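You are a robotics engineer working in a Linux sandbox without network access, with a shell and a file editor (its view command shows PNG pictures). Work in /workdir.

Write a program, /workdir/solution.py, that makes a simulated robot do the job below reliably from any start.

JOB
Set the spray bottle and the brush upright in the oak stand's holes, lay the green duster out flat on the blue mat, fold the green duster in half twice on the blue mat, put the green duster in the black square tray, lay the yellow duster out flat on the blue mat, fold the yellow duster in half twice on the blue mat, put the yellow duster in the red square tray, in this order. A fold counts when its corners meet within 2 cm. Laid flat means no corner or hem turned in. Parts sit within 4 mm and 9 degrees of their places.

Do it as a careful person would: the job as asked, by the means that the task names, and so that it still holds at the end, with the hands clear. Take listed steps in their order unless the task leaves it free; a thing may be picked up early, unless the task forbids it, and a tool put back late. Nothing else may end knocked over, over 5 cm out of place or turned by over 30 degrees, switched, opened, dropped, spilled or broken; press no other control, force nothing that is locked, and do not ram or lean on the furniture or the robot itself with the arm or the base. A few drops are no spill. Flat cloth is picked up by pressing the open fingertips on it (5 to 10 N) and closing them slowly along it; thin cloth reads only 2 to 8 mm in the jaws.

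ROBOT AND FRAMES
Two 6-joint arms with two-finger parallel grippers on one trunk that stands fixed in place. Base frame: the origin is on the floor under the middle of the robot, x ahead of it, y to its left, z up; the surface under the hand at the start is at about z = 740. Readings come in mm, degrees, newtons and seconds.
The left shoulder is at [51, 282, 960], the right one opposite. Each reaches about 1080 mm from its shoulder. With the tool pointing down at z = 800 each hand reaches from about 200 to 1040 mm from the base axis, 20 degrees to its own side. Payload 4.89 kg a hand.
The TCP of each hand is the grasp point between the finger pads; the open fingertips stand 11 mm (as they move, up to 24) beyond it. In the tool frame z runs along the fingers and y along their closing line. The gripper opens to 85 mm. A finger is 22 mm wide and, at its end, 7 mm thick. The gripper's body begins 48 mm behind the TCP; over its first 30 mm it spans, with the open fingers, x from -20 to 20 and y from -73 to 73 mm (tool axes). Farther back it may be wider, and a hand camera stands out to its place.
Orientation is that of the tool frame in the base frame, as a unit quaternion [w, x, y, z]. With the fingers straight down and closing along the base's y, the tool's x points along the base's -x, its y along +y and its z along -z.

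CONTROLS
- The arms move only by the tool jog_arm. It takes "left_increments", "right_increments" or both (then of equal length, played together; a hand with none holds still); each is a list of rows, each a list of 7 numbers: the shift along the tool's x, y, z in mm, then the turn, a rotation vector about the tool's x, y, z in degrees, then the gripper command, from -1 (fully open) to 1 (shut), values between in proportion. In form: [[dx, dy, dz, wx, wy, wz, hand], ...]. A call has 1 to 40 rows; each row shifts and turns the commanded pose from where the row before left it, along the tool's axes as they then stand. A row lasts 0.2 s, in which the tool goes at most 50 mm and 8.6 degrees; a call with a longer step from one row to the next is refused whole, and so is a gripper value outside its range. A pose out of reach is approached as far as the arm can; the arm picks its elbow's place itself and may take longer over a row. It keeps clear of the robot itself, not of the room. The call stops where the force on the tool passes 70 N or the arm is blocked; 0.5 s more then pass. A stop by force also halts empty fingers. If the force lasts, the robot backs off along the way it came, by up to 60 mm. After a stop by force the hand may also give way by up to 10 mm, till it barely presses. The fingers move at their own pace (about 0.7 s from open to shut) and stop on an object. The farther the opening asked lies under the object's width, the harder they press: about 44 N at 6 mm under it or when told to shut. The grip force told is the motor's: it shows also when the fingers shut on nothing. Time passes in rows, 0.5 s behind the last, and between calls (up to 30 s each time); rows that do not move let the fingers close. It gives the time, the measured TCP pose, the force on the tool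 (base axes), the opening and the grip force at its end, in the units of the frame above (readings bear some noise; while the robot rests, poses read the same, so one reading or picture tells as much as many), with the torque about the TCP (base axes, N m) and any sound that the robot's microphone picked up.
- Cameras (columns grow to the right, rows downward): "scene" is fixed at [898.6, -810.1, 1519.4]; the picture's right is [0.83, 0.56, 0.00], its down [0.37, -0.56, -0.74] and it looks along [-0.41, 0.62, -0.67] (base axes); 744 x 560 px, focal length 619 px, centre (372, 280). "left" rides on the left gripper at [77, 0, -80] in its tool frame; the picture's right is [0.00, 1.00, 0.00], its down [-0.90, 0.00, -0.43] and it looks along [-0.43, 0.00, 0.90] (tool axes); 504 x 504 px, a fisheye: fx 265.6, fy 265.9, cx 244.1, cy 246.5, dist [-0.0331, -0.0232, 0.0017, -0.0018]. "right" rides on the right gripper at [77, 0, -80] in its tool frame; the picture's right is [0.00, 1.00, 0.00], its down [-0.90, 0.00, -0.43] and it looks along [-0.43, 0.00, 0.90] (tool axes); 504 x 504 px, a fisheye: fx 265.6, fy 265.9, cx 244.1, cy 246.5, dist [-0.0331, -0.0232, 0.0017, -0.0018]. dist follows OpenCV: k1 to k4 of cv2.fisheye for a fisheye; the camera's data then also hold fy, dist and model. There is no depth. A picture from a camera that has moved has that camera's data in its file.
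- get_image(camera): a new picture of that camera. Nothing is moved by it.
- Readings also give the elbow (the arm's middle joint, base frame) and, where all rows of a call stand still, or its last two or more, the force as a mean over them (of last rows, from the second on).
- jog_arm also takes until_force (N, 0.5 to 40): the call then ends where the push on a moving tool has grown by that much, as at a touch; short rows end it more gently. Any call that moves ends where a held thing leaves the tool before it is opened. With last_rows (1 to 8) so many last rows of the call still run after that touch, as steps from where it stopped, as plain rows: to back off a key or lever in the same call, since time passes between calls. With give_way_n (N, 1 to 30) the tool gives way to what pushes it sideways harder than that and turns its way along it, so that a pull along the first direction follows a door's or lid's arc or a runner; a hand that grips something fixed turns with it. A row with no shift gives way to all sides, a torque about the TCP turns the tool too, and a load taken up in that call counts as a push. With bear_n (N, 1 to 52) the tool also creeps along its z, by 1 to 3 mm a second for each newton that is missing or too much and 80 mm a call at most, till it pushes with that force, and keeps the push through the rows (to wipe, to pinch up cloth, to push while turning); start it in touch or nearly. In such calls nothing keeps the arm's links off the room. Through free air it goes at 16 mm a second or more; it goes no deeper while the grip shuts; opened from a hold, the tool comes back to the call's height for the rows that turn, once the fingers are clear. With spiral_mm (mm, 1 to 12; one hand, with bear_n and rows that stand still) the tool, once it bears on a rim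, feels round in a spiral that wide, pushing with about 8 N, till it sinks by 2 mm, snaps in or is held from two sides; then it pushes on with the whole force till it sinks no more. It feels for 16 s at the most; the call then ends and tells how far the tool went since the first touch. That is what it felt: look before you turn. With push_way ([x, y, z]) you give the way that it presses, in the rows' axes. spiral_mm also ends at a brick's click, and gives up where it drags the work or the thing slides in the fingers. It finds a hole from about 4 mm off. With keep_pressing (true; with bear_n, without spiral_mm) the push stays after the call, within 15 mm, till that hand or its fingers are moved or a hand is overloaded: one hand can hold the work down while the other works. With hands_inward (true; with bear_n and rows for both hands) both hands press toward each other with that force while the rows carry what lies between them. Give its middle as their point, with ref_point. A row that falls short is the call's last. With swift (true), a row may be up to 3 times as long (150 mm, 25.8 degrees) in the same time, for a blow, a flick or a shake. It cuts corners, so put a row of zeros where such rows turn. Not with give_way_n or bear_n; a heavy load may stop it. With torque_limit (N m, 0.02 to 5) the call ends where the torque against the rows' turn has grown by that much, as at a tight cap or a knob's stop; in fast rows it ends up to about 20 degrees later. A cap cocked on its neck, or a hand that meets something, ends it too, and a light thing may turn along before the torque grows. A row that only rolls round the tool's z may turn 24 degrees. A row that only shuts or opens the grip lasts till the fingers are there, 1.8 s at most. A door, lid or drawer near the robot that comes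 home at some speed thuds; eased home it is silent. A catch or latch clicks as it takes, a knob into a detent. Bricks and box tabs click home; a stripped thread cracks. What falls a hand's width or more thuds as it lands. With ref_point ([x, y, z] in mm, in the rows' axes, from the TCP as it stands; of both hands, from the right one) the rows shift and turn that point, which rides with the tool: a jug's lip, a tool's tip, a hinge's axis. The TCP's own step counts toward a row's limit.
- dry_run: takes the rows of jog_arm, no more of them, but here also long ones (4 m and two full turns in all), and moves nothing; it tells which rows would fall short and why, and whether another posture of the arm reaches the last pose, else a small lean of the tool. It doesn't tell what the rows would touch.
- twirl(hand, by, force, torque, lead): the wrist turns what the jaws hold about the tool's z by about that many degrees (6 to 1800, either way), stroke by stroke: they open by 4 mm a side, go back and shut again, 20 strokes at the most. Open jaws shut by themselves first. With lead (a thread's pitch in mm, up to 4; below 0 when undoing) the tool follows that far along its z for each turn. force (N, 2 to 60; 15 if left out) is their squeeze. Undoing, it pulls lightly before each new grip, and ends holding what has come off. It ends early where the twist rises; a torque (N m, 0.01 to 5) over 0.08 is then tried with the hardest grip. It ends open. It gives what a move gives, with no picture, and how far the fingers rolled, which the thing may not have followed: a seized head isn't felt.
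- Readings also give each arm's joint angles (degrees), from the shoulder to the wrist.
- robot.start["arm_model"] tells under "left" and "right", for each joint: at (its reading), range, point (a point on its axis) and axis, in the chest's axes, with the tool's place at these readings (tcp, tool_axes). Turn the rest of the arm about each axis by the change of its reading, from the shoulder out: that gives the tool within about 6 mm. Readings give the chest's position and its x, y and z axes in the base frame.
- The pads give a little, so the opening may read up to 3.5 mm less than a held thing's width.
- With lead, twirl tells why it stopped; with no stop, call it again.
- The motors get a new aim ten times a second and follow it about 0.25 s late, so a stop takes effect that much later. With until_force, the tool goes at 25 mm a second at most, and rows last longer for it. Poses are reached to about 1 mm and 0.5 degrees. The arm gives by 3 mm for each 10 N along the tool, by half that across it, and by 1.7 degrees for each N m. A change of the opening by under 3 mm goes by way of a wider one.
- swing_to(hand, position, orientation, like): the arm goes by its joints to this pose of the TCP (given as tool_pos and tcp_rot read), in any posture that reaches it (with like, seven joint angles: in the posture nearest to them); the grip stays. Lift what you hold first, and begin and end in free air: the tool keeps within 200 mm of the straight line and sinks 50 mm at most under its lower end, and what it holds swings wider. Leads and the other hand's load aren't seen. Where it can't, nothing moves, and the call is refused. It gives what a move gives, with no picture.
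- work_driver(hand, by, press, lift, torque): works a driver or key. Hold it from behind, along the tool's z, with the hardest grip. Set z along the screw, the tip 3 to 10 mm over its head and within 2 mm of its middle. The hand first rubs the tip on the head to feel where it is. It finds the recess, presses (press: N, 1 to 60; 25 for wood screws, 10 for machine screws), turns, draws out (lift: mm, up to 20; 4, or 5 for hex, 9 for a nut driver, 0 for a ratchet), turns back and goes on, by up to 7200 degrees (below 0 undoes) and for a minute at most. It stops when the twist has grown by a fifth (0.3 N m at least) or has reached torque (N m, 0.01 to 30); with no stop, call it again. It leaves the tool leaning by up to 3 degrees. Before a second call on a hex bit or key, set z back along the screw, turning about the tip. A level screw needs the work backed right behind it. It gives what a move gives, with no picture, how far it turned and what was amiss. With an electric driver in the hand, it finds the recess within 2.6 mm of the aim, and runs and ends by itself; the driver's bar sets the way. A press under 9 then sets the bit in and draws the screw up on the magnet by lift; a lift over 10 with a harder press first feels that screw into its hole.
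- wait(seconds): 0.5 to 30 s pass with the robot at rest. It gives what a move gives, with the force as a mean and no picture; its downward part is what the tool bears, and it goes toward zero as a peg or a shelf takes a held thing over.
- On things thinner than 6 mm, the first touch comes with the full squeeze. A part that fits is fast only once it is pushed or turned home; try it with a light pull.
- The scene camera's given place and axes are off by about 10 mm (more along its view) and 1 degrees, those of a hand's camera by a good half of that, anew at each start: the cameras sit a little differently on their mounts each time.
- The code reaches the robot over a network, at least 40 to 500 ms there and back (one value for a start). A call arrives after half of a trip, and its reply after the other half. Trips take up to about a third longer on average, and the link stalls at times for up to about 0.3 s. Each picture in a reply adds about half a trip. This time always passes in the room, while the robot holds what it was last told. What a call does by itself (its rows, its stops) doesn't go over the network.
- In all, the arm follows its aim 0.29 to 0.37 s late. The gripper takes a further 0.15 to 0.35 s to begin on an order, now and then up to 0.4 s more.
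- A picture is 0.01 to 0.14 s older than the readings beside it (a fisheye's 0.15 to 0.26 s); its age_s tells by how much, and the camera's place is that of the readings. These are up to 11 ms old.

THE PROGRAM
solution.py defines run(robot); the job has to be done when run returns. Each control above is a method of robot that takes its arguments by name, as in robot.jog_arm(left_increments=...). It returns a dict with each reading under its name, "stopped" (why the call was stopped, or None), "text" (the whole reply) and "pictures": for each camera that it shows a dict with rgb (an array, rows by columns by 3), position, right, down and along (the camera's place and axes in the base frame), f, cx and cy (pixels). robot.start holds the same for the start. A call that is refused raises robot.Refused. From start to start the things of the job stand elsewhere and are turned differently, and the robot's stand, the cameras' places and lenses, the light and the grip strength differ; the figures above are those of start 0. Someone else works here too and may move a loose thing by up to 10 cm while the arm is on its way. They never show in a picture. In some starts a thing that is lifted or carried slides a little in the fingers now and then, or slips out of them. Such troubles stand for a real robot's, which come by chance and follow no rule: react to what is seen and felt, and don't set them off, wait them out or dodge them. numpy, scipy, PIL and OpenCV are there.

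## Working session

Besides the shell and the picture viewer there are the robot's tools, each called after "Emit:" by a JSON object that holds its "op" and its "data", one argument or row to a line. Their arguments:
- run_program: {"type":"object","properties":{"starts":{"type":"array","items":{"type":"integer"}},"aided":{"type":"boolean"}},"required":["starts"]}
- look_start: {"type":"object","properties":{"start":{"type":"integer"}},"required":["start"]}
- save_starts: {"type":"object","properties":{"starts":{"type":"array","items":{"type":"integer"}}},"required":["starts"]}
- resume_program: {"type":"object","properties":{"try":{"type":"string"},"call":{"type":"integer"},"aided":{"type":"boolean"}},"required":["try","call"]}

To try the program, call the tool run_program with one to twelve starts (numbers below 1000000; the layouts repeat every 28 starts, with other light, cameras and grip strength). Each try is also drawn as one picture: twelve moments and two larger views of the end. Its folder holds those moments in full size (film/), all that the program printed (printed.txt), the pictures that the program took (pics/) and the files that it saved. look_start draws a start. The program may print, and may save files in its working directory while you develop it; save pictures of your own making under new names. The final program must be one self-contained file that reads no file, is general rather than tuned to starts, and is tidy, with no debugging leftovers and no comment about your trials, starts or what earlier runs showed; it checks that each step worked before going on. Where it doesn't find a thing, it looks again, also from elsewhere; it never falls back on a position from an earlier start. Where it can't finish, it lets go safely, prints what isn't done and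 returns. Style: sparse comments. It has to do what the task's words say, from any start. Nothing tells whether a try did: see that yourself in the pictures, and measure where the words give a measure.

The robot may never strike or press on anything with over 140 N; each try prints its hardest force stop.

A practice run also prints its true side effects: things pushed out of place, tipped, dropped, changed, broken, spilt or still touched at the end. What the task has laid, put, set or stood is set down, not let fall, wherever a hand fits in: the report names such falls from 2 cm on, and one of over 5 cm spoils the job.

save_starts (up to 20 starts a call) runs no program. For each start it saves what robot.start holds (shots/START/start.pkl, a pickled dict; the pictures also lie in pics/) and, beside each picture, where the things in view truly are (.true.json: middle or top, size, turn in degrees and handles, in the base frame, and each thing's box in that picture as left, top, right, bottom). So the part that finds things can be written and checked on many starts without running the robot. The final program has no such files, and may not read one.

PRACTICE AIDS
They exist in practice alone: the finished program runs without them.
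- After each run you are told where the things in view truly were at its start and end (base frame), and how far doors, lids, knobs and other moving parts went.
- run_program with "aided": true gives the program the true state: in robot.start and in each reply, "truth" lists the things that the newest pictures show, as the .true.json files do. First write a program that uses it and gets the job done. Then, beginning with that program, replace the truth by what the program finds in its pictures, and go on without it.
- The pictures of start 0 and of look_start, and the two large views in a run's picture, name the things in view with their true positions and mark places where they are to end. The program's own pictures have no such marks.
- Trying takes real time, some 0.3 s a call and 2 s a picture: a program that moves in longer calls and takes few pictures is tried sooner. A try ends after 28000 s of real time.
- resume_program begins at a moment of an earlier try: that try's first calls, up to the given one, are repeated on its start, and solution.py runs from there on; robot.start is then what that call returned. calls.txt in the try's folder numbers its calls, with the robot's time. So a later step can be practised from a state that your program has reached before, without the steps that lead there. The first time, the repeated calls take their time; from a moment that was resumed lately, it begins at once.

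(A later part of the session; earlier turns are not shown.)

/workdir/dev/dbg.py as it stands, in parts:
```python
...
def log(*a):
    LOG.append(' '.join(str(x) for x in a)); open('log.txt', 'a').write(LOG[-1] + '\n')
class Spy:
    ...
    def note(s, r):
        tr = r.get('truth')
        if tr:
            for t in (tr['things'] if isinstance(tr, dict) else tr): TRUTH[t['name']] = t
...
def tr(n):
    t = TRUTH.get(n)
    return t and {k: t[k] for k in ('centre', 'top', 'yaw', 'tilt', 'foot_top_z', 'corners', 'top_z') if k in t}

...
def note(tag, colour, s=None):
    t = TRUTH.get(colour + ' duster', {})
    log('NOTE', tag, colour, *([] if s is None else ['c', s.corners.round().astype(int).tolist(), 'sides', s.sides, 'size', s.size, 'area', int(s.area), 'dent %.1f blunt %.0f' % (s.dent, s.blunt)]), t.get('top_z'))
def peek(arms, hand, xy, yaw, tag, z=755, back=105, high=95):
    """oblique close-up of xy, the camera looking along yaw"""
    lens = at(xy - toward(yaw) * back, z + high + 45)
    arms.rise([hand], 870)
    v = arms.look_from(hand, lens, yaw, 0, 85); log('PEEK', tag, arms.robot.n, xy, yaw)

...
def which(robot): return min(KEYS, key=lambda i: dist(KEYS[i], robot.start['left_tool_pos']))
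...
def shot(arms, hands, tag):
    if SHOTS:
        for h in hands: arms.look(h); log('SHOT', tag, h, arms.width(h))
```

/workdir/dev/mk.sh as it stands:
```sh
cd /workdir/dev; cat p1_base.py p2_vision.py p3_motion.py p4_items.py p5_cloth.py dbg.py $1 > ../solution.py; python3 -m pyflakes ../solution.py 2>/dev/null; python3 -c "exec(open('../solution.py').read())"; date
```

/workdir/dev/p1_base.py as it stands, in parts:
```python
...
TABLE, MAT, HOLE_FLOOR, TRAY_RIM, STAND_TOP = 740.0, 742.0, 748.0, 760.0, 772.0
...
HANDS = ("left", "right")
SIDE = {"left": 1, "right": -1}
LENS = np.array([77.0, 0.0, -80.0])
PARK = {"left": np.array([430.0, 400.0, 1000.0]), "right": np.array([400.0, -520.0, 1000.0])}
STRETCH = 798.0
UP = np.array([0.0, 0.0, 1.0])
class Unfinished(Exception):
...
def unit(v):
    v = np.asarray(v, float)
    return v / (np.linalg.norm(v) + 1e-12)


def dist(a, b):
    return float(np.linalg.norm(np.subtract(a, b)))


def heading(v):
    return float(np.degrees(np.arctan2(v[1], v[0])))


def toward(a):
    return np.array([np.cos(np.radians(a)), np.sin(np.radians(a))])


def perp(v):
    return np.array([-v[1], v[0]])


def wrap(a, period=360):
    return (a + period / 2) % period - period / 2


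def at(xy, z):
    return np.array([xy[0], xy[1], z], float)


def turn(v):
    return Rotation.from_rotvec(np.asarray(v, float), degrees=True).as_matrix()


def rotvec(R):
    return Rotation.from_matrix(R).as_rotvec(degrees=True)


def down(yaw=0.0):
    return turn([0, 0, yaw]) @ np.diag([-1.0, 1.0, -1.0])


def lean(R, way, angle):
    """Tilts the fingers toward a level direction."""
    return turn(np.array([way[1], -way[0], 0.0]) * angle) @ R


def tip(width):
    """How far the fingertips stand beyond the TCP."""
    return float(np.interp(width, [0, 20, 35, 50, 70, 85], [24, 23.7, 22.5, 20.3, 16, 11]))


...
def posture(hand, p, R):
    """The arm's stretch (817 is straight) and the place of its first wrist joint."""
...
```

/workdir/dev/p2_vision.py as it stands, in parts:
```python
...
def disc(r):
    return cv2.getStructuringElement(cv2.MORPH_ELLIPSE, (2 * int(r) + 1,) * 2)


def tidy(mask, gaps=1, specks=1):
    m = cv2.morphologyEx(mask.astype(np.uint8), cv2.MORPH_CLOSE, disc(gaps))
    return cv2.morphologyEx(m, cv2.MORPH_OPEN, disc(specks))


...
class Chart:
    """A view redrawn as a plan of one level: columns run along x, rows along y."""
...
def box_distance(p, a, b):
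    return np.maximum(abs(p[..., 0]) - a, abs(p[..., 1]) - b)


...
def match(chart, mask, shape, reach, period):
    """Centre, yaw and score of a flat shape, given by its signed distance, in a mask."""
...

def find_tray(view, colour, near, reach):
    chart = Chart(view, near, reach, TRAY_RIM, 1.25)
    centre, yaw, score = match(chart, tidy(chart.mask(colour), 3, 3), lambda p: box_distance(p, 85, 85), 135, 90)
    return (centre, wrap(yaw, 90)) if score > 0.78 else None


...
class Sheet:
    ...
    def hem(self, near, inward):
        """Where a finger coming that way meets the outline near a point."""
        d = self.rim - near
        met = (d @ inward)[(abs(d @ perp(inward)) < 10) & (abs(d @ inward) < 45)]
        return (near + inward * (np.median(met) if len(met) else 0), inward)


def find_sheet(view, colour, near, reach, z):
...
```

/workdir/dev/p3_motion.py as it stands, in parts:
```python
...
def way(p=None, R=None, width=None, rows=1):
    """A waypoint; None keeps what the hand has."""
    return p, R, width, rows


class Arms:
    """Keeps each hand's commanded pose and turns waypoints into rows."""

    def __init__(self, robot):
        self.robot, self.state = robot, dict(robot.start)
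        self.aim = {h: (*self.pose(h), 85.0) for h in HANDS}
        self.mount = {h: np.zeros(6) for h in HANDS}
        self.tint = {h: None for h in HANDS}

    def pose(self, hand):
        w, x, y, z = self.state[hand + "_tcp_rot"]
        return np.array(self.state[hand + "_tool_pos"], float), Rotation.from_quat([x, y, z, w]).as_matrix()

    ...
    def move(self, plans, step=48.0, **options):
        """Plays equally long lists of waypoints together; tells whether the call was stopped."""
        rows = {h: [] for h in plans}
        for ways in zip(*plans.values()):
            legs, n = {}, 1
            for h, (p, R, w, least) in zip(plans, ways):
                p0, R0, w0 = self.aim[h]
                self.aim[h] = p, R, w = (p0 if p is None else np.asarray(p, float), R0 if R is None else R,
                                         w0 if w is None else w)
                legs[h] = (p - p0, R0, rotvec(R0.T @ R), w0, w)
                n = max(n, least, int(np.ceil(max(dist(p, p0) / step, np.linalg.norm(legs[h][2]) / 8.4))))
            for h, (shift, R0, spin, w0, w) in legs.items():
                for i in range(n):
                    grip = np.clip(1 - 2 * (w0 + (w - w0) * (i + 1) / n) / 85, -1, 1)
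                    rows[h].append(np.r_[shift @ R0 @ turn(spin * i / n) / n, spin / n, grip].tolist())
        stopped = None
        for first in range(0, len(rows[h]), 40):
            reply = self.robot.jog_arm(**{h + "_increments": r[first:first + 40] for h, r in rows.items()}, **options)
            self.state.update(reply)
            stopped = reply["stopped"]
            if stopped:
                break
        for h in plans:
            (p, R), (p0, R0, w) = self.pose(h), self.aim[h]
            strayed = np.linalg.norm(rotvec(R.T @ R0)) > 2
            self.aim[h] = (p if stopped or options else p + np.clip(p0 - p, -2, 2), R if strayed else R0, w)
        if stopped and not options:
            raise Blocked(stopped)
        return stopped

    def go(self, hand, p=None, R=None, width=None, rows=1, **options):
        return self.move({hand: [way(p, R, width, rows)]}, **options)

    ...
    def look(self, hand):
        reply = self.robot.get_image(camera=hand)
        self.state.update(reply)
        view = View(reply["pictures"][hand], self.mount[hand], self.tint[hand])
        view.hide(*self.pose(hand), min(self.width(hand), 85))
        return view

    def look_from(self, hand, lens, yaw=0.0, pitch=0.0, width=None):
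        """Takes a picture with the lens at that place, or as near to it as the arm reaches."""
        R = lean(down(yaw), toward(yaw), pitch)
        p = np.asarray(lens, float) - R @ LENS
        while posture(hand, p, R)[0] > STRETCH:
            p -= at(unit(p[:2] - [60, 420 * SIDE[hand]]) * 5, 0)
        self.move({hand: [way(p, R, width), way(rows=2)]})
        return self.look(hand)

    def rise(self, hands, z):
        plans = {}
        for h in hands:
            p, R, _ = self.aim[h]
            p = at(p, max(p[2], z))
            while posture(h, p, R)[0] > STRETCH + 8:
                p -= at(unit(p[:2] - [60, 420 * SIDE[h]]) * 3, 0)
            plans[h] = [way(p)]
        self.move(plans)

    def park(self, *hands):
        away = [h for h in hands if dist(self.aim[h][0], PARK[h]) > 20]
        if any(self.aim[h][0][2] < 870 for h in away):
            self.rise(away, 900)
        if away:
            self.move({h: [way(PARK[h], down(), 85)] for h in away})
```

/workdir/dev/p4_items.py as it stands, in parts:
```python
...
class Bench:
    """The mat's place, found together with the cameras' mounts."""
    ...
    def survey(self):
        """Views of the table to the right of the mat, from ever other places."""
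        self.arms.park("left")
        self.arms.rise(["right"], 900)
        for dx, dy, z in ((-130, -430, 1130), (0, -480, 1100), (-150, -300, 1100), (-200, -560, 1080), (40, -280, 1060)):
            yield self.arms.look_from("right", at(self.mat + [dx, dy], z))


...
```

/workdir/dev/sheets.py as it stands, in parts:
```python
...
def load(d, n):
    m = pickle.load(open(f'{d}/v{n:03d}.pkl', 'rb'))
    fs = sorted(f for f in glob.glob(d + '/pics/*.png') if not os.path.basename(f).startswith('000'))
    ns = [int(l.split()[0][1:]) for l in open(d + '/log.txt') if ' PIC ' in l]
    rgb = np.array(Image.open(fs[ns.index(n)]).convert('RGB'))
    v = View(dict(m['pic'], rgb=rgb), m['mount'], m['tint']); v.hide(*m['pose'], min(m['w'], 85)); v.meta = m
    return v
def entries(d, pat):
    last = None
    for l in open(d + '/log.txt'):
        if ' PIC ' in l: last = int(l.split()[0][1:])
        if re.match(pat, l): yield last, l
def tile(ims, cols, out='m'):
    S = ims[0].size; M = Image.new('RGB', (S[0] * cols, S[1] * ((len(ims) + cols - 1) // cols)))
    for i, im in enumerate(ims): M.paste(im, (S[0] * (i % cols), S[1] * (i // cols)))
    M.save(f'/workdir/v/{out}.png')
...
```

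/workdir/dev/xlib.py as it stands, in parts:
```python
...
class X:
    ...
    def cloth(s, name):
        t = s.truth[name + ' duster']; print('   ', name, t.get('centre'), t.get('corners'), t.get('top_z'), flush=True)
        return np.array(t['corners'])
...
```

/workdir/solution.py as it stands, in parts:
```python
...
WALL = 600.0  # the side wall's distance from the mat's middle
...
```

View /workdir/v/m.png

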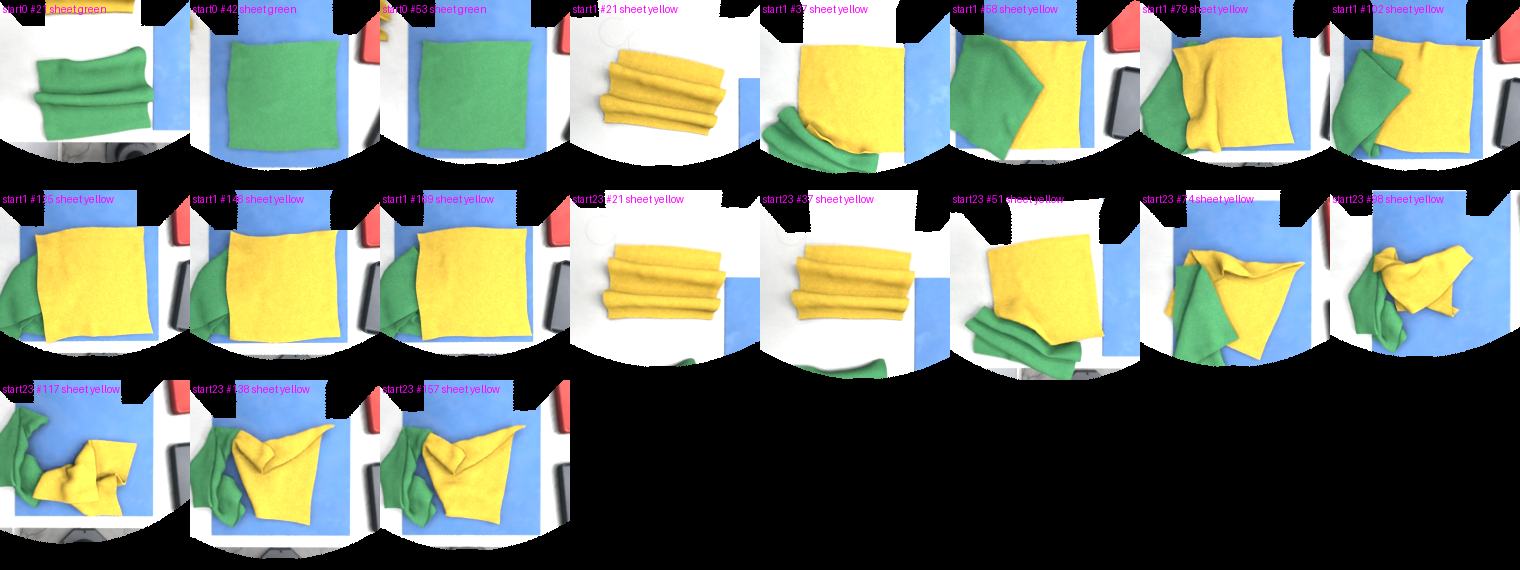

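```bash
cd /workdir/dev && grep -E "draw_near" ../runs/018_start23/log.txt | grep -v PIC | head -9 | cut -c1-150; python3 - <<'EOF'
from sheets import *
ims=[]
def pic(v, box,S=250): return Image.fromarray(np.uint8(np.clip(v.rgb * 1.15, 0, 1) ** .8 * 255)).crop(box).resize((S, S), Image.LANCZOS)
for d,idx in (('018_start23',[0,4]),('018_start0',[0,1,8,9,2,3,4,5,6,7])):
    d='/workdir/runs/'+d
    es=list(entries(d,'SHOT'))
    for i in idx:
        n,l=es[i]; im=pic(load(d,n),(144,220,344,420)); ImageDraw.Draw(im).text((3,3), d[-7:]+f' {n} '+l[5:], fill=(255,0,255)); ims.append(im)
tile(ims,6)
EOF
```

```text
#22 t=47.6 scoop:762<draw_near:795  | l [973.3, 322.1, 926.0] F[0.6, -1.0, 0.7] w29.6  
#23 t=49.5 scoop:763<draw_near:795 {'bear_n': 7} | l [974.2, 318.7, 912.5] F[-0.4, 1.1, 0.3] w29.6  
#24 t=51.0 scoop:764<draw_near:795 {'bear_n': 7} | l [978.4, 316.7, 906.0] F[1.1, -0.3, -0.8] w14.4  
#26 t=56.0 draw_near:800  | l [670.6, 284.0, 776.3] F[-0.3, -0.9, -0.1] w0.0  
#28 t=58.4 release:780<draw_near:801  | l [663.9, 283.3, 776.2] F[-0.6, -0.2, 0.1] w18.6  
#30 t=60.6 release:780<draw_near:801  | l [657.9, 284.0, 800.4] F[0.7, 0.1, -0.4] w18.6  
#32 t=62.4 release:781<draw_near:801  | l [658.6, 284.7, 845.5] F[-0.1, -0.3, -0.6] w18.6  
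#38 t=74.8 scoop:762<draw_near:795  | l [946.3, 328.7, 779.1] F[0.4, 0.2, -0.7] w29.9  
#39 t=76.7 scoop:763<draw_near:795 {'bear_n': 7} | l [946.5, 325.6, 767.7] F[-0.8, 1.6, 5.2] w30.2  
```

View /workdir/v/m.png

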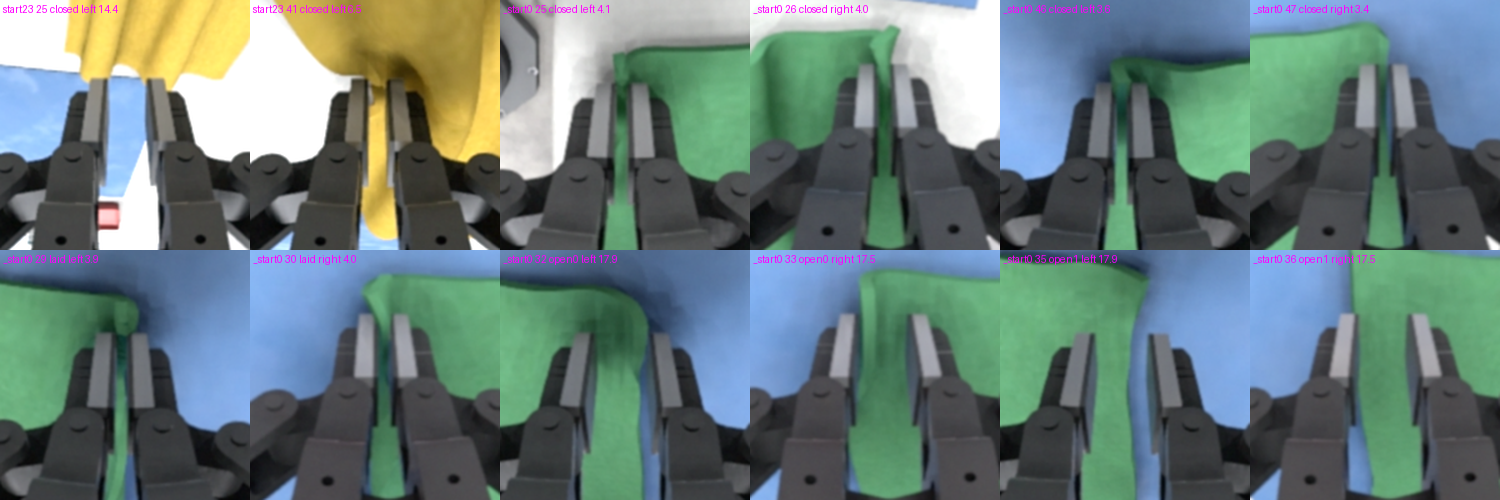

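```bash
cd /workdir/dev && cp p5_cloth.py old_p5.py && python3 - <<'EOF'
s = open('p3_motion.py').read()
s = s.replace('''class Arms:''', '''def within(hand, p, R, limit=STRETCH):
    """The nearest place toward the shoulder that the arm reaches."""
    p = np.array(p, float)
    while posture(hand, p, R)[0] > limit:
        p -= 2 * unit(p - 242 * R[:, 2] - [60, 420 * SIDE[hand], 960]) * [1, 1, 0.3]
    return p


class Arms:''')
s = s.replace('''                self.aim[h] = p, R, w = (p0 if p is None else np.asarray(p, float), R0 if R is None else R,
                                         w0 if w is None else w)
''', '''                R, w = R0 if R is None else R, w0 if w is None else w
                p = p0 if p is None else within(h, p, R, STRETCH + 12)
                self.aim[h] = p, R, w
''')
s = s.replace('''        for h in plans:
            (p, R), (p0, R0, w) = self.pose(h), self.aim[h]
''', '''        for h in plans:
            (p, R), (p0, R0, w) = self.pose(h), self.aim[h]
            if not stopped and not options and dist(p, p0) > 15:
                stopped = f"the {h} hand fell short"
''')
s = s.replace('''        p = np.asarray(lens, float) - R @ LENS
        while posture(hand, p, R)[0] > STRETCH:
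            p -= at(unit(p[:2] - [60, 420 * SIDE[hand]]) * 5, 0)
        self.move({hand: [way(p, R, width), way(rows=2)]})''', '''        self.move({hand: [way(within(hand, lens - R @ LENS, R), R, width), way(rows=2)]})''')
s = s.replace('''        plans = {}
        for h in hands:
            p, R, _ = self.aim[h]
            p = at(p, max(p[2], z))
            while posture(h, p, R)[0] > STRETCH + 8:
                p -= at(unit(p[:2] - [60, 420 * SIDE[h]]) * 3, 0)
            plans[h] = [way(p)]
        self.move(plans)
''', '''        low = [h for h in hands if self.aim[h][0][2] < z - 5]
        if low:
            self.move({h: [way(at(self.aim[h][0], z))] for h in low})
''')
s = s.replace('''        if any(self.aim[h][0][2] < 870 for h in away):
            self.rise(away, 900)
''', '''        self.rise(away, 890)
''')
open('p3_motion.py', 'w').write(s)

s = open('p2_vision.py').read()
s = s.replace('''def find_tray(view, colour, near, reach):
    chart = Chart(view, near, reach, TRAY_RIM, 1.25)
''', '''def find_tray(view, colour, near, reach, behind=None):
    chart = Chart(view, near, reach, TRAY_RIM, 1.25)
    if behind:
        chart.seen &= cv2.dilate(tidy(chart.mask(behind), 2, 2), disc(3)) == 0
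    mask = (tidy(chart.mask(colour), 3, 3) > 0) & chart.seen
''').replace("match(chart, tidy(chart.mask(colour), 3, 3), lambda p: box_distance(p, 85, 85), 135, 90)\n    return (centre, wrap(yaw, 90)) if score > 0.78 else None",
 "match(chart, mask, lambda p: box_distance(p, 85, 85), 135, 90)\n    return (centre, wrap(yaw, 90)) if score > (0.4 if behind else 0.78) else None")
s = s.replace('''        return (near + inward * (np.median(met) if len(met) else 0), inward)
''', '''        return near + inward * (np.median(met) if len(met) else 0), inward

    def point(self, away_from):
        """The outline's farthest point from a place, and the way from there into the cloth."""
        p = self.rim[np.argmax(np.linalg.norm(self.rim - away_from, axis=1))]
        return p, unit(self.rim[np.linalg.norm(self.rim - p, axis=1) < 40].mean(0) - p)

    def has_left(self, view, colour, p, z):
        """Tells whether a close view shows the outline round a point somewhere else."""
        chart = Chart(view, p, 50, z)
        known = cv2.fillPoly(np.zeros(chart.seen.shape, np.uint8), [np.int32(self.rim - chart.origin)], 1)
        return cv2.erode(np.uint8((known != tidy(chart.mask(colour), 2, 2)) & chart.seen), disc(8)).sum() > 60
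''')
open('p2_vision.py', 'w').write(s)
EOF
cat > p5_cloth.py <<'EOF'
# ------------------------------------------------------------------ dusters

def jaws(hand, along):
    """Fingers down and closing along that line, the camera on the hand's outer or near side."""
    liked = -45 * SIDE[hand]
    return down(liked + wrap(heading(along) - 90 - liked, 180))


def by_tips(t, R, width=0.0):
    """The TCP's place when the fingertips' lowest edge is at t."""
    return t - R[:, 2] * tip(width) + UP * 11 * abs(R[2, 0])


def reaching(hand, t, R, width=None, rows=1):
    """A waypoint for the fingertips, leaning outward where the arm is too short."""
    for a in range(0, 46, 2):
        Q = lean(R, unit(t[:2] - [60, 420 * SIDE[hand]]), a)
        if posture(hand, by_tips(t, Q), Q)[0] < STRETCH:
            break
    return way(by_tips(t, Q), Q, width, rows)


class Duster:
    """Lays out, folds and stows one duster."""

    def __init__(self, arms, bench, colour, tray):
        self.arms, self.bench, self.colour, self.tray = arms, bench, colour, tray
        self.place = bench.mat + [0, 330]
        self.taken = {}
        self.lead = None

    def leaning(self, hand, R, tips):
        """The least lean about the closing line that gets the fingertips to those places, and what is still amiss."""
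        def strain(p, Q):
            stretch, wrist = posture(hand, p, Q)
            wall = self.bench.mat[1] + WALL
            return max(stretch - STRETCH - 6, wrist[1] + 90 - wall, (p + Q @ LENS)[1] + 55 - wall, 0.0)

        options = [lean(R, unit(R[:2, 0]), a) for a in sorted(range(-35, 36, 5), key=abs)]
        strains = [max(strain(by_tips(t, Q), Q) for t in tips) for Q in options]
        return options[int(np.argmin(strains))], min(strains)

    def tips(self, hand):
        p, R = self.arms.pose(hand)
        return p - by_tips(np.zeros(3), R)

    def see(self, z=745.0, height=265.0, hand=None):
        arms, mat = self.arms, self.bench.mat
        tries = [(None, 0), (None, 0), (None, 70), (None, 140), (mat + [0, 250], 170), (None, 70), (mat - [0, 300], 170), (None, 70)]
        for where, extra in tries:
            x, y = self.place if where is None else where
            y = min(y, mat[1] + WALL - 230)
            eye = hand or ("left" if y > mat[1] - 180 else "right")
            for pitch in range(0, 41, 4):
                lens = at([x - (height + extra) * np.tan(np.radians(pitch + 7)), y], z + height + extra)
                R = lean(down(), toward(0), pitch)
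                if posture(eye, lens - R @ LENS, R)[0] < STRETCH:
                    break
            arms.park(*set(HANDS) - {eye})
            arms.rise([eye], 860)
            sheet = find_sheet(arms.look_from(eye, lens, 0, pitch, 85), self.colour, [x, y], 420, z)
            if sheet:
                centred, self.place = dist(sheet.middle, self.place) < 70, sheet.middle
                if sheet.whole and (centred or extra) and where is None:
                    return sheet
        raise Unfinished(f"the {self.colour} duster was not found")

    def scoop(self, sheet, edges, width=P['w'], depth=P['d'], z=746.0, tilt=0.0, force=7, least=2.2):
        """Pinches up hems, each given by a point and the way into the cloth. The inner finger stays put."""
        arms, high, low = self.arms, {}, {}
        arms.park(*set(HANDS) - set(edges))
        for h, (p, d) in edges.items():
            c = p + d * (depth - width / 2)
            R, _ = self.leaning(h, lean(jaws(h, d), d, tilt), [at(c, z + 45), at(c, z), at(p + d * depth, z)])
            over = by_tips(at(c, z + 60), R, width)
            high[h] = [way(at((over + arms.aim[h][0]) / 2, max(arms.aim[h][0][2] - 30, over[2] + 30)), R, width),
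                       way(over), way(rows=2)]
            low[h] = [way(by_tips(at(c, z + 12), R, width), rows=4)]
        arms.move(high)
        if sheet.has_left(arms.look(h), self.colour, p, z):
            log('MOVED')
            return False
        arms.move(low)
        arms.move({h: [way(rows=8)] for h in edges}, bear_n=force)
        arms.move({h: [way(arms.aim[h][0] + at(d * (width / 2 - 2), 0), width=0, rows=6), way(rows=3)]
                   for h, (_, d) in edges.items()}, bear_n=force)
        shot(arms, edges, 'closed')
        self.taken = {h: (self.tips(h), arms.aim[h][1], -d) for h, (_, d) in edges.items()}
        log('PINCH', [arms.width(h) for h in edges])
        if min(arms.width(h) for h in edges) < least:
            self.release({h: -d for h, (_, d) in edges.items()})
            return False
        return True

    def release(self, ways, gap=14.0, lift=70.0):
        """Opens by one finger only, the one that lies in the given direction, then lifts clear."""
        plans = {}
        for h, d in ways.items():
            t, R, width = self.tips(h) + at(d * gap / 2, 0), self.arms.aim[h][1], self.arms.width(h) + gap
            plans[h] = [reaching(h, t + at(d * on, up), R, width, rows) for on, up, rows in ((0, 0, 4), (6, 25, 3), (6, lift, 3))]
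        self.arms.move(plans)
        self.taken = {}

    def recover(self):
        """After a stopped move, whichever hand still has the duster lays it down."""
        arms = self.arms
        holding = [h for h in HANDS if arms.aim[h][2] < 1 and 1 < arms.width(h) < 30][:1]
        for h in set(HANDS) - set(holding):
            arms.go(h, width=max(arms.width(h), 30), rows=3)
            arms.park(h)
        for h in holding:
            if h in self.taken:
                (t, R, outward), now = self.taken[h], self.tips(h)
                top = at((t + now) / 2, max(now[2], t[2] + min(dist(t, now) / 2, 100)))
                arms.move({h: [reaching(h, top, R), reaching(h, t + UP * 8, R)]}, step=20)
                self.release({h: outward})
            else:
                self.trail(h)

    # laying out

    def near_corners(self, sheet):
        c = sheet.corners
        along = unit(c[3] - c[0])
        return {"left": sheet.hem(c[3] - along * 22, -perp(along)), "right": sheet.hem(c[0] + along * 22, -perp(along))}

    def out_of_reach(self, edges):
        return max(self.leaning(h, jaws(h, d), [at(p, 790), at(p + d * 26, 746)])[1] for h, (p, d) in edges.items()) > 0

    def draw_near(self, sheet):
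        """The left hand draws the duster by its near hem to where both hands reach it."""
        mat, c = self.bench.mat, sheet.corners
        hem, inward = (c[0] + c[3]) / 2, -perp(unit(c[3] - c[0]))
        if not self.scoop(sheet, {"left": sheet.hem(hem, inward)}):
            return
        start, R, _ = self.taken.pop("left")
        goal = np.array([mat[0] - 165, hem[1] - min(0.3 * (hem[0] - mat[0] + 190), max(hem[1] - mat[1] - 290, 0))])
        marks = [start + at(-inward * 20, 15), at(goal + [25, 0], 765), at(goal, 753)]
        self.place = goal + [110, 0]
        self.arms.move({"left": [way(by_tips(t, Q), Q) for t, Q in zip(marks, (R, down(-90), down(-90)))]}, step=20)
        self.release({"left": toward(180)})

    def spread(self, sheet, edges):
        """Lifts the duster by two corners till it hangs, and lays it away from the robot onto the mat."""
        arms, mat = self.arms, self.bench.mat
        if not self.scoop(sheet, edges):
            return
        t, R = ({h: self.taken[h][i] for h in HANDS} for i in (0, 1))
        half, edge = dist(t["left"], t["right"]) / 2 - 1, mat[0] - self.bench.half[0]
        hem = np.array([np.clip(600, edge + 14, edge + 45), mat[1] - np.clip(mat[1] / 4, -18, 18)])
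        sway = unit(hem - (t["left"] + t["right"])[:2] / 2)[1]

        def over_mat(h, dx, z):
            return reaching(h, at(hem + [dx, SIDE[h] * half], z), down(-90 * SIDE[h]))

        arms.move({h: [way(by_tips(t[h] + [2, -SIDE[h], 40], R[h]), rows=4)] for h in HANDS})
        self.taken, self.place = {}, hem + [125, 0]
        arms.move({h: [way(by_tips(t[h] + [30, sway * dy - SIDE[h], dz], R[h])) for dy, dz in ((60, 150), (140, 250))]
                   + [over_mat(h, -75, 990), way(rows=4)] for h in HANDS}, step=25)
        arms.move({h: [over_mat(h, dx, z) for dx, z in ((-55, 964), (10, 941), (125, 848), (193, 780), (224, 754))]
                   + [way(rows=2)] for h in HANDS}, step=15)
        self.release({h: toward(0) for h in HANDS})

    def trail(self, hand):
        """Lets the duster hang from one hand and trails it across the mat, so that a corner comes last."""
        arms, d = self.arms, unit([1, SIDE[hand]])
        start = self.bench.mat + [25 - self.bench.half[0], -125 * SIDE[hand]]
        R, t = jaws(hand, d), self.tips(hand)
        self.taken, self.place, self.lead = {}, start + d * 180, start + d * 340
        arms.move({hand: [reaching(hand, at(t, max(t[2], 900)), arms.aim[hand][1]), reaching(hand, at((t[:2] + start) / 2, 1060), R),
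                          reaching(hand, at(start - d * 60, 1110), R), way(rows=5)]}, step=30)
        marks = ((-40, 1070), (40, 1020), (200, 870), (300, 780), (335, 756))
        arms.move({hand: [reaching(hand, at(start + d * s, z), R) for s, z in marks] + [way(rows=2)]}, step=20)
        self.release({hand: d})

    def shake_out(self, sheet):
        p, d = sheet.point(sheet.rim.mean(0) if self.lead is None else self.lead)
        hand = min(HANDS, key=lambda h: posture(h, at(p, 770), down())[0])
        self.lead = None
        if self.scoop(sheet, {hand: (p, d)}, 44, 34, 750, force=8):
            self.trail(hand)
        else:
            self.lead = p

    def is_flat(self, sheet):
        return sheet.sides.min() > 246 and sheet.dent < 12.5 and sheet.blunt < 25 and sheet.area > 63500

    def is_placed(self, sheet):
        offsets = sheet.corners - self.bench.mat
        return (box_distance(offsets, *self.bench.half).max() < -3 and abs(sheet.yaw) < 10
                and sheet.corners[:, 0].max() < max(925, self.bench.mat[0] + 80))

    def lay_flat(self):
        spreads = 0
        for _ in range(30):
            sheet = self.see()
            note("sheet", self.colour, sheet)
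            if self.is_flat(sheet) and self.is_placed(sheet):
                return sheet
            edges = self.near_corners(sheet)
            try:
                if not (232 < sheet.sides[3] < 275 and sheet.area > 41000) or spreads > 2 + 3 * self.is_flat(sheet):
                    spreads = 0
                    self.shake_out(sheet)
                    continue
                spreads, self.lead = spreads + 1, None
                if self.out_of_reach(edges):
                    self.draw_near(sheet)
                else:
                    self.spread(sheet, edges)
            except Blocked as e:
                log('BLOCKED', e)
                self.recover()
        raise Unfinished(f"the {self.colour} duster does not lie flat")

    # folding

    def carry_over(self, ends, onward, height, tilt):
        """Carries the pinched hems over in an arc, the fingers turning toward the crease, and slips the fingers out."""
        arms, plans = self.arms, {}

        def reached(h, t, R0, share):
            for a in np.arange(tilt, -1, -2.0):
                R = R0 @ turn(rotvec(R0.T @ lean(jaws(h, onward), -onward, a)) * share)
                if posture(h, by_tips(t, R), R)[0] < STRETCH + 4:
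                    break
            return by_tips(t, R), R

        for h, end in ends.items():
            start, R0, _ = self.taken[h]
            plans[h] = [way(*reached(h, start + (end - start) * (1 - np.cos(a)) / 2 + UP * height * np.sin(a), R0, min(1, a / 2)))
                        for a in np.linspace(0, np.pi, 17)[1:]] + [way(rows=2)]
        arms.move(plans)
        shot(arms, ends, 'over')
        for h, end in ends.items():
            R, opening = arms.aim[h][1], arms.width(h) + 15
            t = end + R[:, 1] * np.sign(R[1, 1] * -onward[1] + R[0, 1] * -onward[0]) * 8
            plans[h] = [way(*reached(h, t + at(onward * on, up), R, 1), opening, rows)
                        for on, up, rows in ((0, 0, 4), (45, 10, 4), (45, 80, 2))]
        arms.move(plans)
        self.taken = {}

    def fold_first(self, sheet):
        c = sheet.corners
        far, near = unit(c[2] - c[1]), unit(c[3] - c[0])
        edges = {"left": sheet.hem(c[2] - far * P['in1'], perp(far)), "right": sheet.hem(c[1] + far * P['in1'], perp(far))}
        if not self.scoop(sheet, edges):
            return
        half = dist(self.tips("left"), self.tips("right")) / 2
        middle = (c[0] + c[3]) / 2 - near * P['bias']
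        short = {h: P['short1'] + (self.tips(h)[:2] - c[1]) @ perp(far) for h in HANDS}
        self.carry_over({h: at(middle + near * SIDE[h] * half - perp(near) * short[h], 762) for h in HANDS},
                        perp(near), P['arc1'], P['tilt1'])
        self.place = (c[0] + c[3]) / 2 - perp(near) * 62

    def fold_second(self, sheet):
        c = sheet.corners
        along = unit(c[0] - c[3])
        if not self.scoop(sheet, {"left": sheet.hem(c[3] + perp(along) * P['in2'], along)}, P['w2'], P['d2'], 750, P['t2'], P['f2'], P['least2']):
            return
        held = self.tips("left")[:2] - c[3]
        end = c[0] + perp(along) * (held @ perp(along)) - along * (held @ along + P['short2'])
        self.carry_over({"left": at(end, P['z2'])}, along, P['arc2'], P['tilt2'])
        self.place = (c[0] + c[1]) / 2 - along * 62

    # stowing

    def find_tray(self):
        for view in self.bench.survey():
            tray = find_tray(view, self.tray, self.bench.mat + [0, -350], 400)
            if tray:
                tray = find_tray(self.arms.look_from("right", at(tray[0] - [25, 0], 1000)), self.tray, tray[0], 220)
            if tray:
                return tray
        raise Unfinished(f"the {self.tray} tray was not found")

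    def stow(self, sheet, tray):
        arms, c = self.arms, sheet.corners
        spine, end = (c[2] + c[3]) / 2, (c[0] + c[1]) / 2
        along, length = unit(end - spine), dist(end, spine)
        if not self.scoop(sheet, {"right": (spine, along)}, P['w3'], P['d3'], 758, P['t3'], P['f3'], 8):
            return tray
        t, R, _ = self.taken["right"]
        plan = [way(by_tips(t + at(along * d, z), R)) for d, z in ((10, 40), (50, 130))]
        for _ in range(3):
            out = toward(tray[1] - 90)
            goal = tray[0] - out * (length / 2 - P['d3'] + P['back3'])
            marks = [at(goal + out * d, z) for d, z in ((95, 876), (90, 836), (50, 801), (0, 761))]
            R, _ = self.leaning("right", down(tray[1]), marks)
            arms.move({"right": plan + [way(by_tips(marks[0], R), R), way(rows=2)]}, step=15)
            seen, plan = find_tray(arms.look("right"), self.tray, tray[0], 260, self.colour), []
            log('TRAY', tray, seen)
            if not seen or dist(seen[0], tray[0]) < 10:
                break
            tray = seen
        self.taken, self.place = {}, tray[0]
        arms.move({"right": [way(by_tips(m, R), R) for m in marks[1:]] + [way(rows=2)]}, step=15)
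        shot(arms, ["right"], 'laid')
        self.release({"right": -out}, P['gap3'], 100)
        return tray
EOF
sed -i 's/^STRETCH = 798.0/STRETCH = 798.0\nWALL = 600.0  # the side wall, from the mat'"'"'s middle/' p1_base.py
cat > par.py <<'EOF'

P = dict(w=36, d=26, in1=30, short1=7, bias=8, arc1=105, tilt1=30, in2=58, w2=40, d2=28, t2=10, f2=9, least2=5.5, short2=17, z2=770, arc2=100, tilt2=25,
         w3=60, d3=45, t3=0, f3=7, back3=8, gap3=35)

EOF
echo 'cd /workdir/dev; cat p1_base.py par.py p2_vision.py p3_motion.py p4_items.py p5_cloth.py dbg.py $1 > ../solution.py; python3 -c "exec(open(\"../solution.py\").read())"; date' > mk.sh
cat > m_cloth.py <<'EOF'
VAR = {}
COLS = (('green', 'black'), ('yellow', 'red'))
def peeks(arms, s, tag):
    peek(arms, 'right', s.corners[0], 0, tag); peek(arms, 'right', s.corners[0], 90, tag)
def run(robot):
    P.update(VAR.get(which(robot), {})); log('PAR', P)
    arms = Arms(Spy(robot))
    bench = Bench(arms)
    for colour, tray in COLS:
        try:
            d = Duster(arms, bench, colour, tray)
            s = d.lay_flat()
            d.fold_first(s)
            s = d.see(750, 240); note('fold1', colour, s)
            d.fold_second(s)
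            t = d.find_tray()
            s = d.see(758, 195, 'right'); note('fold2', colour, s)
            peeks(arms, s, 'fold2')
            d.stow(s, t)
            s = d.see(760, 195, 'right'); note('stow', colour, s); log('tray', t, tr('duster tray ' + tray))
            peeks(arms, s, 'stow')
        except (Unfinished, Blocked) as e:
            print('FAIL', e); log('FAIL', e); break
    arms.park(*HANDS)
EOF
cat > lg.sh <<'EOF'
for d in /workdir/runs/$1; do echo "== ${d##*/}"; grep -E "^(${2:-NOTE|PINCH|MOVED|BLOCKED|FAIL|TRAY})" $d/log.txt | sed -E 's/NOTE //; s/ size \[[^]]*\]//; s/ c \[\[.*\]\] sides//; s/array//g; s/np.float64//g; s/green/g/; s/yellow/y/; s/\.[0-9]*([] ])/\1/g; s/  */ /g' | tr '\n' '|' | sed -E 's/\|(sheet|fold|stow)/\n\1/g' | cut -c1-200; echo; done
EOF
sh mk.sh m_cloth.py
```

```text
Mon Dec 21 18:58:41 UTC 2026
```

Emit:
{"op": "run_program", "data": {
  "starts": [1,23,13,0],
  "aided": true
}}

```text
start 1: the program ran to its end; ended at 375 s after 161 calls; force stops 0; side effects: none; picture: runs/019_start1/film.png
truly, at the start (base frame, mm): oak stand middle [843.0, -395.0, 756.0], turned -157.0 degrees; spray bottle middle [712.0, -357.0, 790.0], turned 68.0 degrees; dusting brush middle [867.0, -310.0, 780.0], turned -89.0 degrees; green duster middle [713.0, 480.0, 751.0]; blue mat top [835.0, 95.0, 742.0], turned -90.0 degrees; duster tray black top [724.0, -200.0, 744.0], turned -100.0 degrees; yellow duster middle [1002.0, 448.0, 753.0]; duster tray red top [944.0, -188.0, 744.0], turned -87.0 degrees; square tray middle [724.0, -200.0, 750.0], turned -100.0 degrees; square tray middle [944.0, -188.0, 750.0], turned -87.0 degrees
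truly, at the end (base frame, mm): oak stand middle [843.0, -395.0, 756.0], turned -157.0 degrees; spray bottle middle [712.0, -357.0, 790.0], turned 68.0 degrees; dusting brush middle [812.0, -315.0, 753.0], turned 145.0 degrees; green duster middle [721.0, -193.0, 757.0]; blue mat top [835.0, 95.0, 742.0], turned -90.0 degrees; duster tray black top [724.0, -200.0, 744.0], turned -100.0 degrees; yellow duster middle [942.0, -193.0, 759.0]; duster tray red top [944.0, -188.0, 744.0], turned -87.0 degrees

start 23: the program ran to its end; ended at 374 s after 163 calls; force stops 0; side effects: none; picture: runs/019_start23/film.png
truly, at the start (base frame, mm): oak stand middle [743.0, -518.0, 756.0], turned 179.0 degrees; spray bottle middle [854.0, -437.0, 790.0], turned -143.0 degrees; dusting brush middle [701.0, -449.0, 780.0], turned -20.0 degrees; green duster middle [734.0, 358.0, 751.0]; blue mat top [835.0, -5.0, 742.0], turned -90.0 degrees; duster tray black top [723.0, -304.0, 744.0], turned -84.0 degrees; yellow duster middle [1023.0, 313.0, 753.0]; duster tray red top [965.0, -291.0, 744.0], turned -83.0 degrees; square tray middle [723.0, -304.0, 750.0], turned -84.0 degrees; square tray middle [965.0, -291.0, 750.0], turned -83.0 degrees
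truly, at the end (base frame, mm): oak stand middle [743.0, -518.0, 756.0], turned 179.0 degrees; spray bottle middle [854.0, -437.0, 790.0], turned -143.0 degrees; dusting brush middle [701.0, -449.0, 780.0], turned -20.0 degrees; green duster middle [728.0, -302.0, 758.0]; blue mat top [835.0, -5.0, 742.0], turned -90.0 degrees; duster tray black top [723.0, -304.0, 744.0], turned -84.0 degrees; yellow duster middle [968.0, -283.0, 759.0]; duster tray red top [965.0, -291.0, 744.0], turned -83.0 degrees

start 13: the program ran to its end; ended at 364 s after 161 calls; force stops 0; side effects: none; picture: runs/019_start13/film.png
truly, at the start (base frame, mm): oak stand middle [979.0, -520.0, 756.0], turned 66.0 degrees; spray bottle middle [811.0, -515.0, 790.0], turned 94.0 degrees; dusting brush middle [734.0, -461.0, 780.0], turned -69.0 degrees; green duster middle [716.0, 314.0, 751.0]; blue mat top [835.0, -5.0, 742.0], turned -90.0 degrees; duster tray black top [726.0, -300.0, 744.0], turned -95.0 degrees; yellow duster middle [982.0, 350.0, 753.0]; duster tray red top [955.0, -321.0, 744.0], turned -77.0 degrees; square tray middle [726.0, -300.0, 750.0], turned -95.0 degrees
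truly, at the end (base frame, mm): oak stand middle [979.0, -520.0, 756.0], turned 66.0 degrees; spray bottle middle [811.0, -515.0, 790.0], turned 94.0 degrees; dusting brush middle [734.0, -461.0, 780.0], turned -69.0 degrees; green duster middle [725.0, -300.0, 760.0]; blue mat top [835.0, -5.0, 742.0], turned -90.0 degrees; duster tray black top [726.0, -300.0, 744.0], turned -95.0 degrees; yellow duster middle [958.0, -318.0, 760.0]; duster tray red top [955.0, -321.0, 744.0], turned -77.0 degrees

start 0: the program crashed; ended at 621 s after 281 calls; force stops 0; side effects: none; picture: runs/019_start0/film.png
truly, at the start (base frame, mm): oak stand middle [600.0, -470.0, 756.0], turned 178.0 degrees; spray bottle middle [474.0, -480.0, 790.0], turned -56.0 degrees; dusting brush middle [416.0, -438.0, 780.0], turned -108.0 degrees; green duster middle [512.0, 360.0, 751.0]; blue mat top [635.0, 45.0, 742.0], turned -90.0 degrees; duster tray black top [513.0, -275.0, 744.0], turned -26.0 degrees; yellow duster middle [791.0, 385.0, 753.0]; duster tray red top [757.0, -238.0, 744.0], turned -95.0 degrees; square tray middle [513.0, -275.0, 750.0], turned -26.0 degrees; spacer frame middle [620.0, -905.0, 754.0], turned -90.0 degrees
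truly, at the end (base frame, mm): oak stand middle [600.0, -470.0, 756.0], turned 178.0 degrees; spray bottle middle [474.0, -480.0, 790.0], turned -56.0 degrees; dusting brush middle [416.0, -438.0, 780.0], turned -108.0 degrees; green duster middle [512.0, -277.0, 760.0]; blue mat top [635.0, 45.0, 742.0], turned -90.0 degrees; duster tray black top [513.0, -275.0, 744.0], turned -26.0 degrees; yellow duster middle [791.0, 385.0, 753.0]; duster tray red top [757.0, -238.0, 744.0], turned -95.0 degrees; square tray middle [513.0, -275.0, 750.0], turned -26.0 degrees
FAIL the yellow duster does not lie flat
Traceback (most recent call last):
  File "solution.py", line 1097, in run
    arms.park(*HANDS)
    ~~~~~~~~~^^^^^^^^
  File "solution.py", line 508, in park
    self.move({h: [way(PARK[h], down(), 85)] for h in away})
    ~~~~~~~~~^^^^^^^^^^^^^^^^^^^^^^^^^^^^^^^^^^^^^^^^^^^^^^^
  File "solution.py", line 1051, in moved
    r = _move(self, plans, step, **o)
  File "solution.py", line 472, in move
    raise Blocked(stopped)
<run_path>.Blocked: the right hand fell short
```

```bash
cd /workdir/dev && sh lg.sh '019_start[12]*'; sh lg.sh 019_start0 | head -12;  grep -A14 -m1 "sheet yellow" ../runs/019_start0/log.txt | cut -c1-200; python3 f2v.py '019*' 'PEEK|NOTE (fold2|stow)' 6; python3 -c "
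from PIL import Image
im=Image.open('/workdir/v/m.png'); im=im.crop((0,0,im.size[0],im.size[1])); im.resize((im.size[0]*9//10,im.size[1]*9//10)).save('/workdir/v/m.png')"
```

```text
== 019_start1
sheet g [191 255 190 250] area 48919 dent 13 blunt 29 777.0|PINCH [5.4, 5]
sheet g [257 255 258 262 ] area 66012 dent 6 blunt 16 755.0|PINCH [6.5, 5]
fold1 g [123 265 131 254] area 33107 dent 4 blunt 30 759.0|PINCH [8]
fold2 g [133 131 132 133] area 17528 dent 3 blunt 21 776.0|PINCH [13]|TRAY (([ 724., -199]), (-9.608285732078016)) (([ 723.1, -199]), (-9.643558319270753))
stow g [129 135 129 137] area 17859 dent 4 blunt 28 778.0
sheet y [160 253 177 250] area 46041 dent 3 blunt 36 778.0|PINCH [7]
sheet y [249 246 253 246] area 62697 dent 7 blunt 19 751.0|PINCH [3.7, 4]
sheet y [253 249 256 257] area 64743 dent 8 blunt 18 754.0|PINCH [4.5, 4]
fold1 y [131 268 133 254] area 33446 dent 9 blunt 19 761.0|PINCH [7]
fold2 y [137 131 127 128 ] area 17368 dent 3 blunt 21 783.0|PINCH [11]|TRAY (([ 942.1, -188]), (3.130913262244107)) (([ 942.3, -188]), (2.8838053605975276))
stow y [142 126 117 116 ] area 16432 dent 2 blunt 28 786.0|

== 019_start13
sheet g [192 256 191 249] area 49207 dent 12 blunt 29 777.0|PINCH [3.8, 3]
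sheet g [257 260 259 262] area 66551 dent 8 blunt 15 754.0|PINCH [2.9, 5]
fold1 g [129 267 128 257] area 33672 dent 5 blunt 23 761.0|PINCH [7]
fold2 g [131 132 131 133 ] area 17510 dent 2 blunt 21 778.0|PINCH [12]|TRAY (([ 726.4, -299]), (-4.656385363876723)) (([ 725.6, -300]), (-4.565608381722768))
stow g [130 134 113 131 ] area 17151 dent 4 blunt 34 785.0
sheet y [161 253 177 249] area 46076 dent 3 blunt 49 778.0|PINCH [5]
sheet y [250 247 255 241 ] area 62188 dent 17 blunt 19 758.0|PINCH [2.9, 6]
sheet y [252 248 254 258 ] area 65116 dent 6 blunt 18 752.0|PINCH [5.7, 5]
fold1 y [133 269 135 257 ] area 34400 dent 6 blunt 19 761.0|PINCH [7]
fold2 y [136 129 132 125 ] area 17656 dent 4 blunt 24 782.0|PINCH [11]|TRAY (([ 955 , -321]), (12.849975988230412)) (([ 954.4, -321]), (12.977120997233463))
stow y [134 134 121 122] area 16512 dent 5 blunt 30 787.0|

== 019_start23
sheet g [190 256 190 249] area 49063 dent 11 blunt 30 777.0|PINCH [4.5, 7]
sheet g [256 258 257 261] area 65960 dent 7 blunt 16 754.0|PINCH [6.9, 6]
fold1 g [136 268 137 250] area 35162 dent 6 blunt 21 762.0|PINCH [8]
fold2 g [136 132 138 125] area 18422 dent 1 blunt 28 780.0|PINCH [12]|TRAY (([ 723.3, -302]), (5.841243980984736)) (([ 723., -304]), (5.742398491342151))
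stow g [135 135 128 126] area 17623 dent 5 blunt 28 781.0
sheet y [162 252 178 248] area 45787 dent 4 blunt 36 778.0|PINCH [4]
sheet y [248 246 253 248] area 62867 dent 4 blunt 19 751.0|PINCH [4.9, 6]
sheet y [252 249 253 257 ] area 64584 dent 7 blunt 18 750.0|PINCH [6.1, 4]
fold1 y [131 269 134 257 ] area 33390 dent 7 blunt 19 761.0|PINCH [8]
fold2 y [126 148 124 144 ] area 18946 dent 4 blunt 23 771.0|PINCH [11]|TRAY (([ 963.9, -291]), (7.154200384995917)) (([ 964.2, -291]), (6.971292117480068))
stow y [123 140 115 140] area 18108 dent 9 blunt 34 786.0|

== 019_start0
sheet g [190 257 190 251] area 49162 dent 12 blunt 31 777.0|PINCH [4.7, 5]
sheet g [257 258 257 261] area 66508 dent 7 blunt 16 754.0|PINCH [4.2, 2]
fold1 g [137 270 136 251 ] area 35288 dent 7 blunt 22 762.0|PINCH [7]
fold2 g [139 133 138 125] area 18440 dent 2 blunt 30 782.0|PINCH [10]|TRAY (([ 513 , -273]), (-26.044109390397296)) (([ 512 , -274]), (-26.171700800589207))
stow g [144 134 133 109] area 17596 dent 5 blunt 29 789.0
sheet y [146 253 177 267 ] area 45973 dent 8 blunt 41 778.0|MOVED
sheet y [148 252 178 265] area 45988 dent 7 blunt 40 778.0|MOVED
sheet y [147 253 177 265] area 45943 dent 7 blunt 40 778.0|MOVED
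sheet y [147 253 177 265] area 45944 dent 7 blunt 40 778.0|MOVED
sheet y [146 253 177 266] area 46008 dent 8 blunt 41 778.0|MOVED
sheet y [146 253 177 266 ] area 45940 dent 8 blunt 41 778.0|MOVED
NOTE sheet yellow c [[728, 250], [874, 253], [882, 506], [705, 516]] sides [146.  253.1 177.3 267. ] size [179. 299.] area 45973 dent 8.3 blunt 41 778.0
#89 t=185.0 scoop:783<spread:850<lay_flat:914  | l [717.6, 493.6, 829.5] F[0.0, -0.4, -0.1] w36.0 | r [723.0, 260.7, 832.6] F[0.8, -0.4, -0.4] w36.4  
#90 PIC right scoop:784<spread:850<lay_flat:914
MOVED
#91 t=186.3 rise:502<park:506<see:763<lay_flat:900  | r [724.4, 260.8, 890.0] F[0.4, -0.6, -0.7] w36.4  
#92 t=190.8 park:508<see:763<lay_flat:900  | r [398.7, -519.4, 995.8] F[0.1, 0.0, 0.6] w85.3  
#93 t=191.7 rise:502<see:764<lay_flat:900  | l [717.8, 492.5, 858.5] F[-1.3, 0.7, -0.3] w36.0  
#94 t=195.1 look_from:496<see:765<lay_flat:900  | l [840.9, 385.7, 929.3] F[-0.2, 0.4, -0.2] w85.2  
#95 PIC left look_from:497<see:765<lay_flat:900
NOTE sheet yellow c [[726, 252], [874, 254], [882, 506], [704, 516]] sides [148.  252.6 178.3 265.5] size [178.6 299.5] area 45988 dent 7.0 blunt 40 778.0
#96 t=201.1 scoop:783<spread:850<lay_flat:914  | l [714.8, 492.8, 830.0] F[0.0, 0.6, 0.1] w36.7 | r [727.5, 264.7, 834.6] F[0.7, 0.7, -1.0] w36.6  
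#97 PIC right scoop:784<spread:850<lay_flat:914
MOVED
#98 t=202.4 rise:502<park:506<see:763<lay_flat:900  | r [725.6, 262.9, 892.5] F[-0.4, 0.1, 0.3] w36.6  
#99 t=206.9 park:508<see:763<lay_flat:900  | r [396.5, -520.5, 996.8] F[-0.2, 0.4, 0.1] w85.4  
```

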